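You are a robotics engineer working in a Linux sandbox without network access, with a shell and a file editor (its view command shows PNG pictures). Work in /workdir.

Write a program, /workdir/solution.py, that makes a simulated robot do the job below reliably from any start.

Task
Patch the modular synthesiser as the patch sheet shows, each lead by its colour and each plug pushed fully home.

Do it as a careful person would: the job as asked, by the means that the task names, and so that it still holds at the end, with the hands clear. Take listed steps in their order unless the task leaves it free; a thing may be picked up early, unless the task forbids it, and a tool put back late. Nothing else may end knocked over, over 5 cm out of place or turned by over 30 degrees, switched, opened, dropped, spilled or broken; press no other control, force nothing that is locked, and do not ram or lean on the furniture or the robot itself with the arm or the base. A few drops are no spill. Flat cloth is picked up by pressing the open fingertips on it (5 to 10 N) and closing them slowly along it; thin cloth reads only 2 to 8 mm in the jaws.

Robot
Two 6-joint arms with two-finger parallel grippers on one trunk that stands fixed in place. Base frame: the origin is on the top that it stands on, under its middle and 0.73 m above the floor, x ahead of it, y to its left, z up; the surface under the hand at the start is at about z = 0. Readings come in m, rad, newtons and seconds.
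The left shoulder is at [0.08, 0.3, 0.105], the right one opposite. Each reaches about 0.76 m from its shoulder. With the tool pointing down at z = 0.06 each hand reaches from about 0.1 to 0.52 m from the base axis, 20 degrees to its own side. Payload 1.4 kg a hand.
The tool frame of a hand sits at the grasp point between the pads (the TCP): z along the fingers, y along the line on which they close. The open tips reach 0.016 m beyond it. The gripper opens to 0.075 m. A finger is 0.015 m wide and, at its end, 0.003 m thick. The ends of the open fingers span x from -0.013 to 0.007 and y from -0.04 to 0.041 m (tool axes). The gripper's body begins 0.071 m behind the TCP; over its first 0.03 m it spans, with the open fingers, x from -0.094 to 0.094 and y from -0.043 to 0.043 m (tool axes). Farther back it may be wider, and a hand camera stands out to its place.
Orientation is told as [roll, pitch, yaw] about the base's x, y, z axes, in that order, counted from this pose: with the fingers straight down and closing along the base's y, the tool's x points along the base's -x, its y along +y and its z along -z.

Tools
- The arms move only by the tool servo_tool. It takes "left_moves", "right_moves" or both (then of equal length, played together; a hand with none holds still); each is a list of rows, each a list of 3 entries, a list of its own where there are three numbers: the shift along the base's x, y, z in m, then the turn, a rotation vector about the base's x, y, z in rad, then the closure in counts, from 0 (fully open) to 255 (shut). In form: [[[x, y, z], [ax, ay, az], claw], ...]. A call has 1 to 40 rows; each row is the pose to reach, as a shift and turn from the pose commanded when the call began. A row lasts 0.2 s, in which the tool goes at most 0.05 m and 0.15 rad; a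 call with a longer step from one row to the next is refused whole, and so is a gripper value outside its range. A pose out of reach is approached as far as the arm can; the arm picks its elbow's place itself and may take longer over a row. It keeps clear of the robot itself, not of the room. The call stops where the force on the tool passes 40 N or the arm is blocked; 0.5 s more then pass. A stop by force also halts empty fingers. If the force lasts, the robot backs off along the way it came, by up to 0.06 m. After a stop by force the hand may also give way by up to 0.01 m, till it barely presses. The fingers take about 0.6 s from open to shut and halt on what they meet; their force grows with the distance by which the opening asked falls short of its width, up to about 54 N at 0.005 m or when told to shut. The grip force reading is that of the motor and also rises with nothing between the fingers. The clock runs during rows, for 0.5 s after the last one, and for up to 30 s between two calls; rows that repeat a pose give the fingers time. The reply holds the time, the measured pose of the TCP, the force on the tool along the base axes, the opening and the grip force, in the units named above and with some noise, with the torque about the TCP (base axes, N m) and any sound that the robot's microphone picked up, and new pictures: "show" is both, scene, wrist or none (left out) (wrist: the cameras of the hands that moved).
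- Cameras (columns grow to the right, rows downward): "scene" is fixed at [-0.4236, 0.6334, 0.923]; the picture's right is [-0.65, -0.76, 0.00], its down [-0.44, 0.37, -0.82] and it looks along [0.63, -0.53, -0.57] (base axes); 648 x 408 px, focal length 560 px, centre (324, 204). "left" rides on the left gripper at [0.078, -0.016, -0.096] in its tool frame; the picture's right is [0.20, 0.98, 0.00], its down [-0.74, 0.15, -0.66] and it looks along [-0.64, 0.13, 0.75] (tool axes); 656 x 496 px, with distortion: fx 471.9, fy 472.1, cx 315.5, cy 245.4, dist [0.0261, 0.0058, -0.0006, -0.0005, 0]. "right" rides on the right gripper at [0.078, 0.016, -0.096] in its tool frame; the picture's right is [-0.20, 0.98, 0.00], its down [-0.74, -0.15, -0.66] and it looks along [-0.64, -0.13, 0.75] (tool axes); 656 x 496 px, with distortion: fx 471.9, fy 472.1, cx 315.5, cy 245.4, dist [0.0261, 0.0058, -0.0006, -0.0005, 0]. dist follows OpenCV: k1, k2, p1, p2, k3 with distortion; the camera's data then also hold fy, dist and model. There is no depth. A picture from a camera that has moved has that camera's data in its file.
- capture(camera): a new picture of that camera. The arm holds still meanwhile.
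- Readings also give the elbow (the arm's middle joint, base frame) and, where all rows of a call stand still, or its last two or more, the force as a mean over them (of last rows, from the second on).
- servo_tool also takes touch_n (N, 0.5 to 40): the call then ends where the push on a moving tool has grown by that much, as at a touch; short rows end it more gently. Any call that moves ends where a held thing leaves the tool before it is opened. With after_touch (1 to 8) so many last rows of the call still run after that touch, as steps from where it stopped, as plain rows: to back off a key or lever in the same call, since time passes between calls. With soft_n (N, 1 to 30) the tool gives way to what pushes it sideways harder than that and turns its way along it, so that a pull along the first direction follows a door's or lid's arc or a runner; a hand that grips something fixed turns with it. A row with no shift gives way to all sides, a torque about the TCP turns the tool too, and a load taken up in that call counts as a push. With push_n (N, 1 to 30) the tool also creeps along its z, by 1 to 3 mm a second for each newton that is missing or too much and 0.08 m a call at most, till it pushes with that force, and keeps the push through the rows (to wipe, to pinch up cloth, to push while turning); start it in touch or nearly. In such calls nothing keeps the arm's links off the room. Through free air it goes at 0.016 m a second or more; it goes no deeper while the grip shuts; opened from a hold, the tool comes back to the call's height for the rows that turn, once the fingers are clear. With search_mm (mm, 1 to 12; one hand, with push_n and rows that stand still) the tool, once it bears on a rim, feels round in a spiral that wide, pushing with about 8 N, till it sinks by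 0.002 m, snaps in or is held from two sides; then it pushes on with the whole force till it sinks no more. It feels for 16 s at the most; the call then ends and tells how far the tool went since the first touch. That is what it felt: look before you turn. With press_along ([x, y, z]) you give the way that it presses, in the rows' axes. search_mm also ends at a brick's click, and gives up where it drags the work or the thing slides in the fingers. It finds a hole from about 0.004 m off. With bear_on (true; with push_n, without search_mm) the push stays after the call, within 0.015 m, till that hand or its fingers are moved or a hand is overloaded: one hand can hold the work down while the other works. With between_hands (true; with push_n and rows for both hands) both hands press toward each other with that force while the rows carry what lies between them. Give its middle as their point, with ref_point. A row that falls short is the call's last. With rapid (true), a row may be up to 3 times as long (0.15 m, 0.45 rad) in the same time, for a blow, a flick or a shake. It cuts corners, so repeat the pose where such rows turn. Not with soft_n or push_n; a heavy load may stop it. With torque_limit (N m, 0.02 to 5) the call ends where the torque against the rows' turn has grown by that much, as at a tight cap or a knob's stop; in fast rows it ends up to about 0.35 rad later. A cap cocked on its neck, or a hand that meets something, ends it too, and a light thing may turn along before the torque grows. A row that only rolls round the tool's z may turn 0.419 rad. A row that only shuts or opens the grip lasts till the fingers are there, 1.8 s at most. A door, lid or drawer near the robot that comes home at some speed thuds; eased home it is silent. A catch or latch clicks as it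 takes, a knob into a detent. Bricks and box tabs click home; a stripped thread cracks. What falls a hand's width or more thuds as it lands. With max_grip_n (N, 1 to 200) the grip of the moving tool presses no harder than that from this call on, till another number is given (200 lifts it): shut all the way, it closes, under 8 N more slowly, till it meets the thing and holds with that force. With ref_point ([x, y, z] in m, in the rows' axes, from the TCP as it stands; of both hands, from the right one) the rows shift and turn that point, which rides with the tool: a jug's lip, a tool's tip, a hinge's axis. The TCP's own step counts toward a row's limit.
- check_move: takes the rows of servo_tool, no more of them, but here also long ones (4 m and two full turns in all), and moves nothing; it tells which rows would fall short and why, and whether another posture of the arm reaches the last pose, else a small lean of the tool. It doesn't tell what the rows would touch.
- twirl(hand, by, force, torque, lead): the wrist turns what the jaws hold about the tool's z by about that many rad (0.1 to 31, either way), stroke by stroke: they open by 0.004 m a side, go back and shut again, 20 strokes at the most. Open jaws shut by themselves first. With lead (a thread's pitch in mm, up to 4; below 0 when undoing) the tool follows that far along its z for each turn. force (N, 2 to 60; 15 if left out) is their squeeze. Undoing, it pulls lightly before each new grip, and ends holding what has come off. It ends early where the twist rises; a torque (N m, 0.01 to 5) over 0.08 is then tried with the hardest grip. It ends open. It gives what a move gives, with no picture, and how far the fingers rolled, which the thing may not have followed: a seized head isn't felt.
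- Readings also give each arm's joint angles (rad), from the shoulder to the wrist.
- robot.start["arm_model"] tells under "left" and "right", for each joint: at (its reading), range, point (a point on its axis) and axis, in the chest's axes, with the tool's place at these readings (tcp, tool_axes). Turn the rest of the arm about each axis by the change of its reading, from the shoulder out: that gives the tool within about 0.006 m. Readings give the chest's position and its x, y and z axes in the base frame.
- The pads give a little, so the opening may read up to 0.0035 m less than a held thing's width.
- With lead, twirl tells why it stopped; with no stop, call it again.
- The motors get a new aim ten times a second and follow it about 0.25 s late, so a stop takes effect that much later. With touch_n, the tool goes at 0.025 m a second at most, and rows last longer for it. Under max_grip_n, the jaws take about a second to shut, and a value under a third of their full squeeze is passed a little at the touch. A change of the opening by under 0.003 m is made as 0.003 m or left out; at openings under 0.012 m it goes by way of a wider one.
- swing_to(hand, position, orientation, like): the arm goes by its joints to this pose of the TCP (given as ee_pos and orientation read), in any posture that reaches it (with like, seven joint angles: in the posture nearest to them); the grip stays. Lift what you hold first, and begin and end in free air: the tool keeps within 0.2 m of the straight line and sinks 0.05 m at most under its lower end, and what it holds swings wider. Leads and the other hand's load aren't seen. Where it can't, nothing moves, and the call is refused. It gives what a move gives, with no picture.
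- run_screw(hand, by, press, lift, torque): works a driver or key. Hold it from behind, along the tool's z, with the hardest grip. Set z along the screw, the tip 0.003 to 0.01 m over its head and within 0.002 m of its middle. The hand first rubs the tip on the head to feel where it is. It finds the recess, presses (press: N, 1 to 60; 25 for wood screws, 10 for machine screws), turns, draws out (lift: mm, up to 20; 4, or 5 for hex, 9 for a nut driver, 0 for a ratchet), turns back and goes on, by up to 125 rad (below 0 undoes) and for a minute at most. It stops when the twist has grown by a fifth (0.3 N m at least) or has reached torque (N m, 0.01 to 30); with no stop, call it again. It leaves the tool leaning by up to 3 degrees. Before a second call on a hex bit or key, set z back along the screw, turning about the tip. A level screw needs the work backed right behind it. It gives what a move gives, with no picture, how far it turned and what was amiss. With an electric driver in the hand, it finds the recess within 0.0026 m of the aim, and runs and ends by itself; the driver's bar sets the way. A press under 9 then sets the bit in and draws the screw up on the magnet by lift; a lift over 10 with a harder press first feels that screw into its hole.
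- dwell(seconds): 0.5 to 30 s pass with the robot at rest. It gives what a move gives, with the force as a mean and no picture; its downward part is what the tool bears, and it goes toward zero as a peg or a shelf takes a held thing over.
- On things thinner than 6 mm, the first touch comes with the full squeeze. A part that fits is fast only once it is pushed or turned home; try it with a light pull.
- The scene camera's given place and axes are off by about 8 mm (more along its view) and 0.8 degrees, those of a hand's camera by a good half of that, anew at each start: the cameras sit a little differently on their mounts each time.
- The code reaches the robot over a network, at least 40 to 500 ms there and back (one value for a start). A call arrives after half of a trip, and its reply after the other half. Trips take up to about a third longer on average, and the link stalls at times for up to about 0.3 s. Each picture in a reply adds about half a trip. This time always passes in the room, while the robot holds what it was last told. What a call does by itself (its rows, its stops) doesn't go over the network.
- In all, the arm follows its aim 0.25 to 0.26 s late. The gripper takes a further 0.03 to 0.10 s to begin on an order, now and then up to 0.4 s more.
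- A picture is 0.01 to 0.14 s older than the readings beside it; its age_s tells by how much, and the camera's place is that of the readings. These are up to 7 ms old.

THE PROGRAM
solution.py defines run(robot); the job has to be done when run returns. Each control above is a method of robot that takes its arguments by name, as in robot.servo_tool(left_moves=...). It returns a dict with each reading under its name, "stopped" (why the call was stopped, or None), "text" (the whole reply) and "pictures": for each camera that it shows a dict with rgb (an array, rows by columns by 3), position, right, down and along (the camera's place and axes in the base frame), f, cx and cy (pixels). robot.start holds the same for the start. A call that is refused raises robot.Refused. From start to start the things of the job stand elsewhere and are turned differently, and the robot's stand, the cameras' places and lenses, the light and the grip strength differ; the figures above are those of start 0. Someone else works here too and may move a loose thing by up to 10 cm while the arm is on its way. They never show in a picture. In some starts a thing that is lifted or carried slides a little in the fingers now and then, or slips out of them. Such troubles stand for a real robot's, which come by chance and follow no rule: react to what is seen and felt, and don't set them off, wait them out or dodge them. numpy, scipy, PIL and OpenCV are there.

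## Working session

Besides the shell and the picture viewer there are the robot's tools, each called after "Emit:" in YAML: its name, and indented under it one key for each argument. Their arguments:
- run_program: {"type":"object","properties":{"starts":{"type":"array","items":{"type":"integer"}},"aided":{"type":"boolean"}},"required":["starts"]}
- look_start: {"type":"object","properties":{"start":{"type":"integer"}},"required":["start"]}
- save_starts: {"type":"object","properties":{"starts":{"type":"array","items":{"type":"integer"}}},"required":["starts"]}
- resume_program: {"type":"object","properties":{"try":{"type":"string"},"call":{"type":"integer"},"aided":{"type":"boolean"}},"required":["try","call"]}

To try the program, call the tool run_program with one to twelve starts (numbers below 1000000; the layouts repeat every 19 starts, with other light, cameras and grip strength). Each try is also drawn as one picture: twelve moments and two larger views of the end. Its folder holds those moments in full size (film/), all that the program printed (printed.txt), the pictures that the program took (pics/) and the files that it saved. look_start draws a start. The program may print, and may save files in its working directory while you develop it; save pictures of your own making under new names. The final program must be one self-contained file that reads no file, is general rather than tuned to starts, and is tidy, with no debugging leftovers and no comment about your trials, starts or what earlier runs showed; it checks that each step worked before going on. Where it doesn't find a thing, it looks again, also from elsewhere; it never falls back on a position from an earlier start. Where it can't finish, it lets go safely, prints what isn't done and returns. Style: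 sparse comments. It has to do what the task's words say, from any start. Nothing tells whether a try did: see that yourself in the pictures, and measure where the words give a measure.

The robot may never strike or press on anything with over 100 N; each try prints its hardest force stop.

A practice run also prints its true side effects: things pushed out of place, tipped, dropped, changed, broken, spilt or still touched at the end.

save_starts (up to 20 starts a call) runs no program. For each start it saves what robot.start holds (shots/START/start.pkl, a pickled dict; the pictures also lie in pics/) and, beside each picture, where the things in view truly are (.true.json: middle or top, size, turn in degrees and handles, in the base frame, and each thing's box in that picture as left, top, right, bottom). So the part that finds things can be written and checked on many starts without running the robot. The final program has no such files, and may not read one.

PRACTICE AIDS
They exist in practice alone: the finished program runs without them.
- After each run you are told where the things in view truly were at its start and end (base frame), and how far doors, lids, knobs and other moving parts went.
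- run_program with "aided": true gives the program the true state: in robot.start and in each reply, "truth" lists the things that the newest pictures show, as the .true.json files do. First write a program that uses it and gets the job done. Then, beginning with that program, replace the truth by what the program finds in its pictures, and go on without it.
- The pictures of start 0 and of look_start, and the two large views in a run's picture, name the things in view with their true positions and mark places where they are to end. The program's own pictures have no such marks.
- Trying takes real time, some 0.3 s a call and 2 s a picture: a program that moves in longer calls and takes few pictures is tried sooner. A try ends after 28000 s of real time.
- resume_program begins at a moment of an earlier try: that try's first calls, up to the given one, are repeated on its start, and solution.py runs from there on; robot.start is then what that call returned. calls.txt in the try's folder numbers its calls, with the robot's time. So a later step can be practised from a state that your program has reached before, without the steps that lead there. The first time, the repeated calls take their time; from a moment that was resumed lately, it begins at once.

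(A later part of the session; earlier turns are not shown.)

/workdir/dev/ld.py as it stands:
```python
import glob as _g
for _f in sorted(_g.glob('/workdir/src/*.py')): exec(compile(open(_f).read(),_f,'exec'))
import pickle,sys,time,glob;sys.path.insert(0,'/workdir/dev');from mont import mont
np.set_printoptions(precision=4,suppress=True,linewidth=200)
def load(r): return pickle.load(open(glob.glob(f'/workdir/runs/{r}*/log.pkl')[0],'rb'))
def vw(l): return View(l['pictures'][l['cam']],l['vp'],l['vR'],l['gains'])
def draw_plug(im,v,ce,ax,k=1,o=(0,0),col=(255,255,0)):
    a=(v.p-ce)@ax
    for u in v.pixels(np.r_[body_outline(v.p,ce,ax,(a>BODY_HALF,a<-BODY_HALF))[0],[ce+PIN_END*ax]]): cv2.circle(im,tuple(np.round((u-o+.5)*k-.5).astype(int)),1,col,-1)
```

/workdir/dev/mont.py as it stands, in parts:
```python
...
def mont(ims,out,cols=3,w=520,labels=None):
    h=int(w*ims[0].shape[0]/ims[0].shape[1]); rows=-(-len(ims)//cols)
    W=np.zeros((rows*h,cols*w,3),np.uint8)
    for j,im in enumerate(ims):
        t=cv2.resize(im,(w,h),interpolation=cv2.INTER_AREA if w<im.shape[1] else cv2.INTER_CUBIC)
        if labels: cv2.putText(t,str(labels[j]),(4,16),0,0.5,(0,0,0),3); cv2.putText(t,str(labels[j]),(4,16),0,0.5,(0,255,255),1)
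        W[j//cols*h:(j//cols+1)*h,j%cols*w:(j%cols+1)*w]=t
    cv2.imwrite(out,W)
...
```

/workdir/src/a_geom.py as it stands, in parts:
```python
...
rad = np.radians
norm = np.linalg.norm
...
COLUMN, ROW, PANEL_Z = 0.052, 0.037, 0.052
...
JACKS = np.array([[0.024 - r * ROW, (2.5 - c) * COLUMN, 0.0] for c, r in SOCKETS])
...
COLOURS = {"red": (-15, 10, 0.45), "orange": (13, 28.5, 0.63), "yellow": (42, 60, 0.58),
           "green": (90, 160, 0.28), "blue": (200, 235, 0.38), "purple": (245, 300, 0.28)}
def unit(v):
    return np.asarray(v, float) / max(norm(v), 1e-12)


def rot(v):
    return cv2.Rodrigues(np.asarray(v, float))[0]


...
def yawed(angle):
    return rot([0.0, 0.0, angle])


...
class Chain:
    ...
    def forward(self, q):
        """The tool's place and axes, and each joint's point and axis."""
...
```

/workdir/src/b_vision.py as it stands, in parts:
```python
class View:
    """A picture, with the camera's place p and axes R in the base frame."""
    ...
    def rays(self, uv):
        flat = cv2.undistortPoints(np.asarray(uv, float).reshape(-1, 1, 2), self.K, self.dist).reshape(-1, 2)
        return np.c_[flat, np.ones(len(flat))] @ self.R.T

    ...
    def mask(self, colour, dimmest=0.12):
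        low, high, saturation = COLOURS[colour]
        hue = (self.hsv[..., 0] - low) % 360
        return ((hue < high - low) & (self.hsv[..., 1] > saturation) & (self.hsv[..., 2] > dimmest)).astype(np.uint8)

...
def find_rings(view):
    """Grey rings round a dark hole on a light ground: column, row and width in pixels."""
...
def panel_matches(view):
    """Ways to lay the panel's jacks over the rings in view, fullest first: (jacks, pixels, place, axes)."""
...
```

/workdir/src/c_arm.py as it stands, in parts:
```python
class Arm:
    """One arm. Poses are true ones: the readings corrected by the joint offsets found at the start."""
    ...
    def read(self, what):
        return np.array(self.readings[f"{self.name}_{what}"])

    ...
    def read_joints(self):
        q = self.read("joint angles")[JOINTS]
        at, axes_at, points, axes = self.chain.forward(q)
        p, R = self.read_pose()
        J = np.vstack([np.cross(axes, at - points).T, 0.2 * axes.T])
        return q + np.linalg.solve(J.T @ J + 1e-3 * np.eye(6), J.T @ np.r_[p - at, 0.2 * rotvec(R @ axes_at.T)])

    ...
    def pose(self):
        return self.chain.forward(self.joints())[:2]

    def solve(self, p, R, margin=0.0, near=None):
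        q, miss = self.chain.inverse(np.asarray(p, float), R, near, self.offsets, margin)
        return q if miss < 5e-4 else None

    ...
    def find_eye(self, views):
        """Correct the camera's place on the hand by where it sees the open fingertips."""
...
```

View /workdir/pics/z.png

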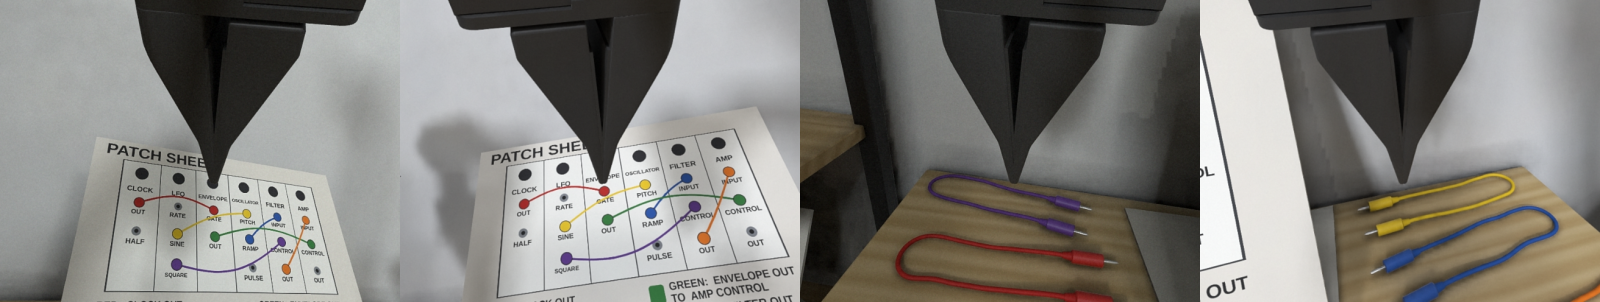

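```bash
cd /workdir; cat > dev/t11.py <<'EOF'
exec(open('/workdir/dev/ld.py').read())
ims=[]
for s in(2,8,13,1):
    L=pickle.load(open(f'/workdir/runs/013_start{s}/log.pkl','rb'));v=vw(L[0]);r=find_rings(v);print(len(r),[len(m[0]) for m in panel_matches(v)][:5])
    im=np.ascontiguousarray(L[0]['pictures']['left']['rgb'][...,::-1])
    for x in r: cv2.circle(im,(int(x[0]),int(x[1])),int(x[2]),(0,0,255),2)
    ims.append(np.ascontiguousarray(im[::-1,::-1]))
ims+=[np.ascontiguousarray(L[i]['pictures'][L[i]['cam']]['rgb'][::-1,::-1,::-1]) for i in(1,2,3,10)]
mont(ims,'/workdir/pics/z.png',4,400,['']*16)
# triangulate sheet dots
for cam,(i,j) in dict(left=(8,9),right=(12,13),both=(8,12)).items():
  out=[]
  for c in COLOURS:
    P=[]
    for k in(i,j):
        v=vw(L[k]);m=cv2.morphologyEx(v.mask(c),cv2.MORPH_OPEN,cv2.getStructuringElement(cv2.MORPH_ELLIPSE,(9,9)))
        n,_,st,ce=cv2.connectedComponentsWithStats(m);ce=ce[1:][ce[1:,1]>40];P.append((v,ce[np.argsort(-ce[:,0])]))
    if len(P[0][1])==2==len(P[1][1]):
        for k in(0,1):
            A=np.zeros((3,3));b=np.zeros(3)
            for v,ce in P: d=unit(v.rays(ce[k])[0]);M=np.eye(3)-np.outer(d,d);A+=M;b+=M@v.p
            out.append(f"{c[0]}{(np.linalg.solve(A,b)*1000).round()}")
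  print(cam,' '.join(out))
EOF
python3 dev/t11.py; python3 - <<'EOF'
import pickle
L=pickle.load(open('/workdir/runs/013_start1/log.pkl','rb'))
print({t['name']:t for l in L for t in l['truth'] if 'sheet' in t['name'] or 'synth' in t['name']})
EOF
```

```text
7 [7, 7, 7, 6, 6]
9 [8, 8, 7, 6, 6]
9 [8, 8, 7, 6, 6]
14 [11, 10, 9, 8, 7]
left r[504. 222. 178.] r[512. 113. 178.] y[491. 166. 144.] y[515.  58. 178.] g[494. 111. 144.] g[506. -55. 143.] b[499.  56. 143.] b[519.   3. 177.]
right r[511. 225. 180.] r[517. 113. 179.] o[483.  -1. 111.] o[527. -53. 179.] y[493. 167. 145.] y[520.  57. 179.] g[497. 112. 145.] g[507. -55. 145.] b[500.  56. 145.] b[523.   2. 179.] p[473. 166. 111.] p[503.   1. 145.]
both r[507. 222. 178.] r[514. 112. 177.] y[491. 166. 144.] y[518.  57. 177.] g[494. 111. 143.] g[506. -54. 142.] b[499.  56. 143.] b[522.   2. 176.] p[471. 165. 110.] p[502.   1. 143.]
{'modular synthesiser': {'name': 'modular synthesiser', 'centre': [0.247, 0.1, 0.037], 'size': [0.338, 0.168, 0.057], 'yaw': -89.0, 'tilt': 0, 'foot_top_z': [0.008, 0.065]}, 'patch sheet': {'name': 'patch sheet', 'centre': [0.524, 0.073, 0.133], 'size': [0.42, 0.193, 0.265], 'yaw': -88.0, 'tilt': 0, 'foot_top_z': [0.0, 0.265]}}
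```

View /workdir/pics/z.png

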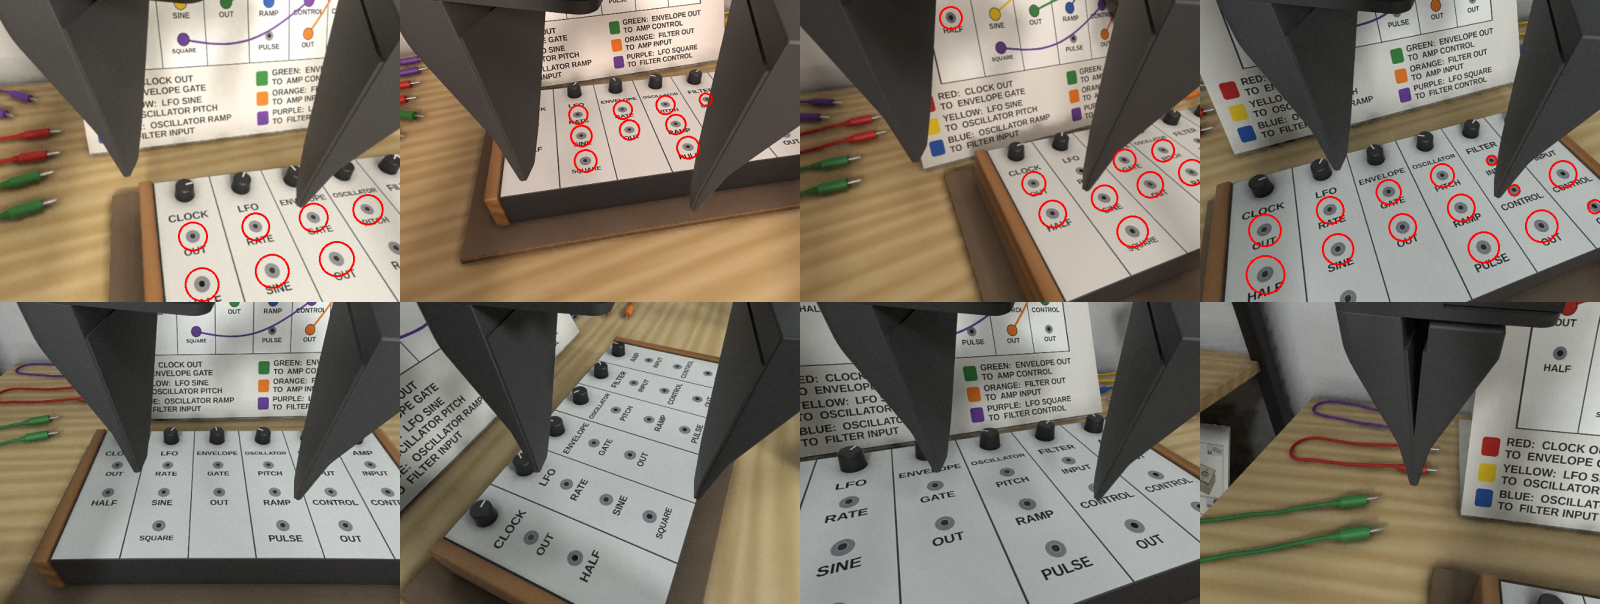

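```bash
cd /workdir; cat > dev/t12.py <<'EOF'
exec(open('/workdir/dev/ld.py').read())
for run,s in(('013',1),('004',0),('004',5),('004',9),('004',10)):
    L=pickle.load(open(f'/workdir/runs/{run}_start{s}/log.pkl','rb'));st=pickle.load(open(f'/workdir/shots/{s}/start.pkl','rb'))
    T=[t for l in L for t in l.get('truth',[]) if 'synth' in t['name']]
    if not T: continue
    P=np.array(T[0]['centre']);P[2]=PANEL_Z;yaw=rad(T[0]['yaw']+90)
    for n in('left','right'):
        rd=dict(st);a=Arm(None,n,rd);S=[];V=[]
        for l in L:
            if n not in l.get('pictures',{}): continue
            rd.update(l);p,R=a.pose();v=View(l['pictures'][n],p+R@a.eye,R@a.eye_axes,np.ones(3))
            if l[n+'_opening']>0.07: V.append(v)
            m=[m for m in panel_matches(v) if norm(m[2]-P)<0.03 and len(m[0])>=6]
            if m: S.append((a.read_joints(),v.lens,JACKS[m[0][0]],m[0][1]))
        rd[n+'_opening']=0.075;e0=a.eye.copy();a.find_eye(V[:6])
        if len(S)<3: continue
        def res(x):
            e=[]
            for q,lens,j,uv in S:
                p,R=a.chain.forward(q+x[:6])[:2];e.append((lens(((j@yawed(yaw+x[6]).T+P-p)@R-a.eye-x[7:10])@a.eye_axes@rot(x[10:13]))-uv).ravel())
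            return np.r_[np.concatenate(e)/2,x[:6]/0.06,x[6]/0.005,x[7:10]/0.001,x[10:13]/0.005]
        f=least_squares(res,np.zeros(13));print(s,n,len(S),'rms %.2f'%(2*f.fun[:-13].std()),np.degrees(f.x[:6]).round(1),(f.x[7:10]*1000).round(1),np.degrees(f.x[10:]).round(1),((a.eye-e0)*1000).round(1))
EOF
python3 dev/t12.py
```

```text
1 left 4 rms 1.32 [-2.3  2.1 -0.9  3.6  0.8 -2.2] [-0.9  1.6  0.3] [-0.3  0.5  0.1] [ 3.8  3.4 -0.1]
1 right 4 rms 0.78 [-0.9  1.3 -0.6  1.4  0.2  0.1] [ 1.  -0.5 -1.8] [-0.   0.2  0.3] [ 4.7 -1.6 -2.1]
9 left 12 rms 2.49 [-0.9  1.1 -0.6  2.1  2.  -1.4] [-1.1 -0.7 -3.2] [0.3 0.  0.3] [-5.3  3.3 10.7]
9 right 10 rms 4.27 [-0.9  1.4 -0.5  2.2  2.5 -2.5] [-5.6  0.1 -3.8] [1.5 0.3 0. ] [1.8 0.8 0.9]
```

```bash
cd /workdir; cat > dev/t13.py <<'EOF'
exec(open('/workdir/dev/ld.py').read())
L=load('013_start1');C=pickle.load(open('/workdir/runs/013_start1/cal.pkl','rb'))
for i,k in((8,0),(13,1)):
    l=L[i];e,E=C['eye'][k];v=View(l['pictures'][l['cam']],e,E,np.ones(3));d=v.grey<85
    for row in range(215,496,25):
        c=np.nonzero(d[row])[0];runs=np.split(c,np.nonzero(np.diff(c)>3)[0]+1);c=max(runs,key=len)
        r=v.rays([[c[0],row],[c[-1],row]]);print(row,((e+r*((0.006-e[0])/r[:,0])[:,None])[:,1:]*1000).round(1).tolist())
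EOF
python3 dev/t13.py; python3 - <<'EOF'
import pickle,cv2,numpy as np
L=pickle.load(open('/workdir/runs/009_start9/log.pkl','rb'))
a=L[2]['pictures']['right']['rgb'][::-1,::-1,::-1][0:260,170:420]
b=cv2.imread('/workdir/runs/012_start9/film/'+sorted(__import__('os').listdir('/workdir/runs/012_start9/film'))[4])[60:320,130:480]
im=np.hstack([a,b]);im=(255*(im/255.)**0.6).astype(np.uint8)
cv2.imwrite('/workdir/pics/z.png',cv2.resize(im,None,fx=2.5,fy=2.5,interpolation=cv2.INTER_CUBIC))
st=pickle.load(open('/workdir/shots/9/start.pkl','rb'));print(st['arm_model']['left'])
EOF
```

```text
215 [[-3.2, 4.0], [3.3, 5.8]]
240 [[-5.1, -6.7], [5.2, -4.3]]
265 [[-7.5, -16.4], [7.3, -13.2]]
290 [[-11.3, -25.1], [10.4, -21.0]]
315 [[-14.4, -32.8], [13.5, -28.0]]
340 [[-17.2, -39.6], [16.3, -34.5]]
365 [[-19.7, -45.7], [18.7, -40.4]]
390 [[-21.9, -51.1], [21.1, -45.8]]
415 [[-22.9, -55.9], [22.6, -50.8]]
440 [[-22.8, -60.1], [22.9, -55.6]]
465 [[-34.1, -64.9], [23.0, -60.0]]
490 [[-34.2, -68.4], [23.1, -64.1]]
215 [[-3.1, 5.8], [3.3, 4.0]]
240 [[-4.9, -4.4], [5.2, -6.9]]
265 [[-6.8, -13.4], [8.0, -16.7]]
290 [[-10.2, -21.1], [11.9, -25.6]]
315 [[-13.3, -28.1], [15.2, -33.3]]
340 [[-15.9, -34.6], [17.9, -40.2]]
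365 [[-18.5, -40.5], [20.6, -46.3]]
390 [[-20.7, -45.9], [22.9, -51.8]]
415 [[-22.1, -51.0], [23.5, -56.5]]
440 [[-22.4, -55.8], [23.4, -60.8]]
465 [[-22.5, -60.3], [34.7, -65.7]]
490 [[-22.4, -64.4], [35.0, -69.2]]
{'at': [0.00733, 0.4407, 0.0, 1.33116, 1.38021, 1.56434, 0.01012], 'range': [[-2.58309, 3.01942], [-1.53589, 2.05949], [0.0, 0.0], [0.03491, 3.05433], [-1.53589, 1.53589], [0.03491, 3.10669], [-2.05949, 2.05949]], 'point': [[0.06, 0.3, -0.0409], [0.08, 0.2998, 0.0], [0.08, 0.2998, 0.0], [0.1926, 0.299, 0.2388], [0.4446, 0.2972, 0.2487], [0.4833, 0.2969, 0.1743], [0.4435, 0.297, 0.1394]], 'axis': [[0.0, 0.0, -1.0], [0.0073, 1.0, 0.0], [0.0, 0.0, 0.0], [0.0073, 1.0, 0.0], [0.0073, 1.0, 0.0], [0.9999, -0.0073, -0.0105], [0.0106, 0.0063, 0.9999]], 'slides': [False, False, False, False, False, False, False], 'tcp': [0.3981, 0.296, 0.0089], 'tool_axes': [[-0.9999, -0.0027, 0.0106], [-0.0028, 1.0, -0.0063], [-0.0106, -0.0063, -0.9999]]}
```

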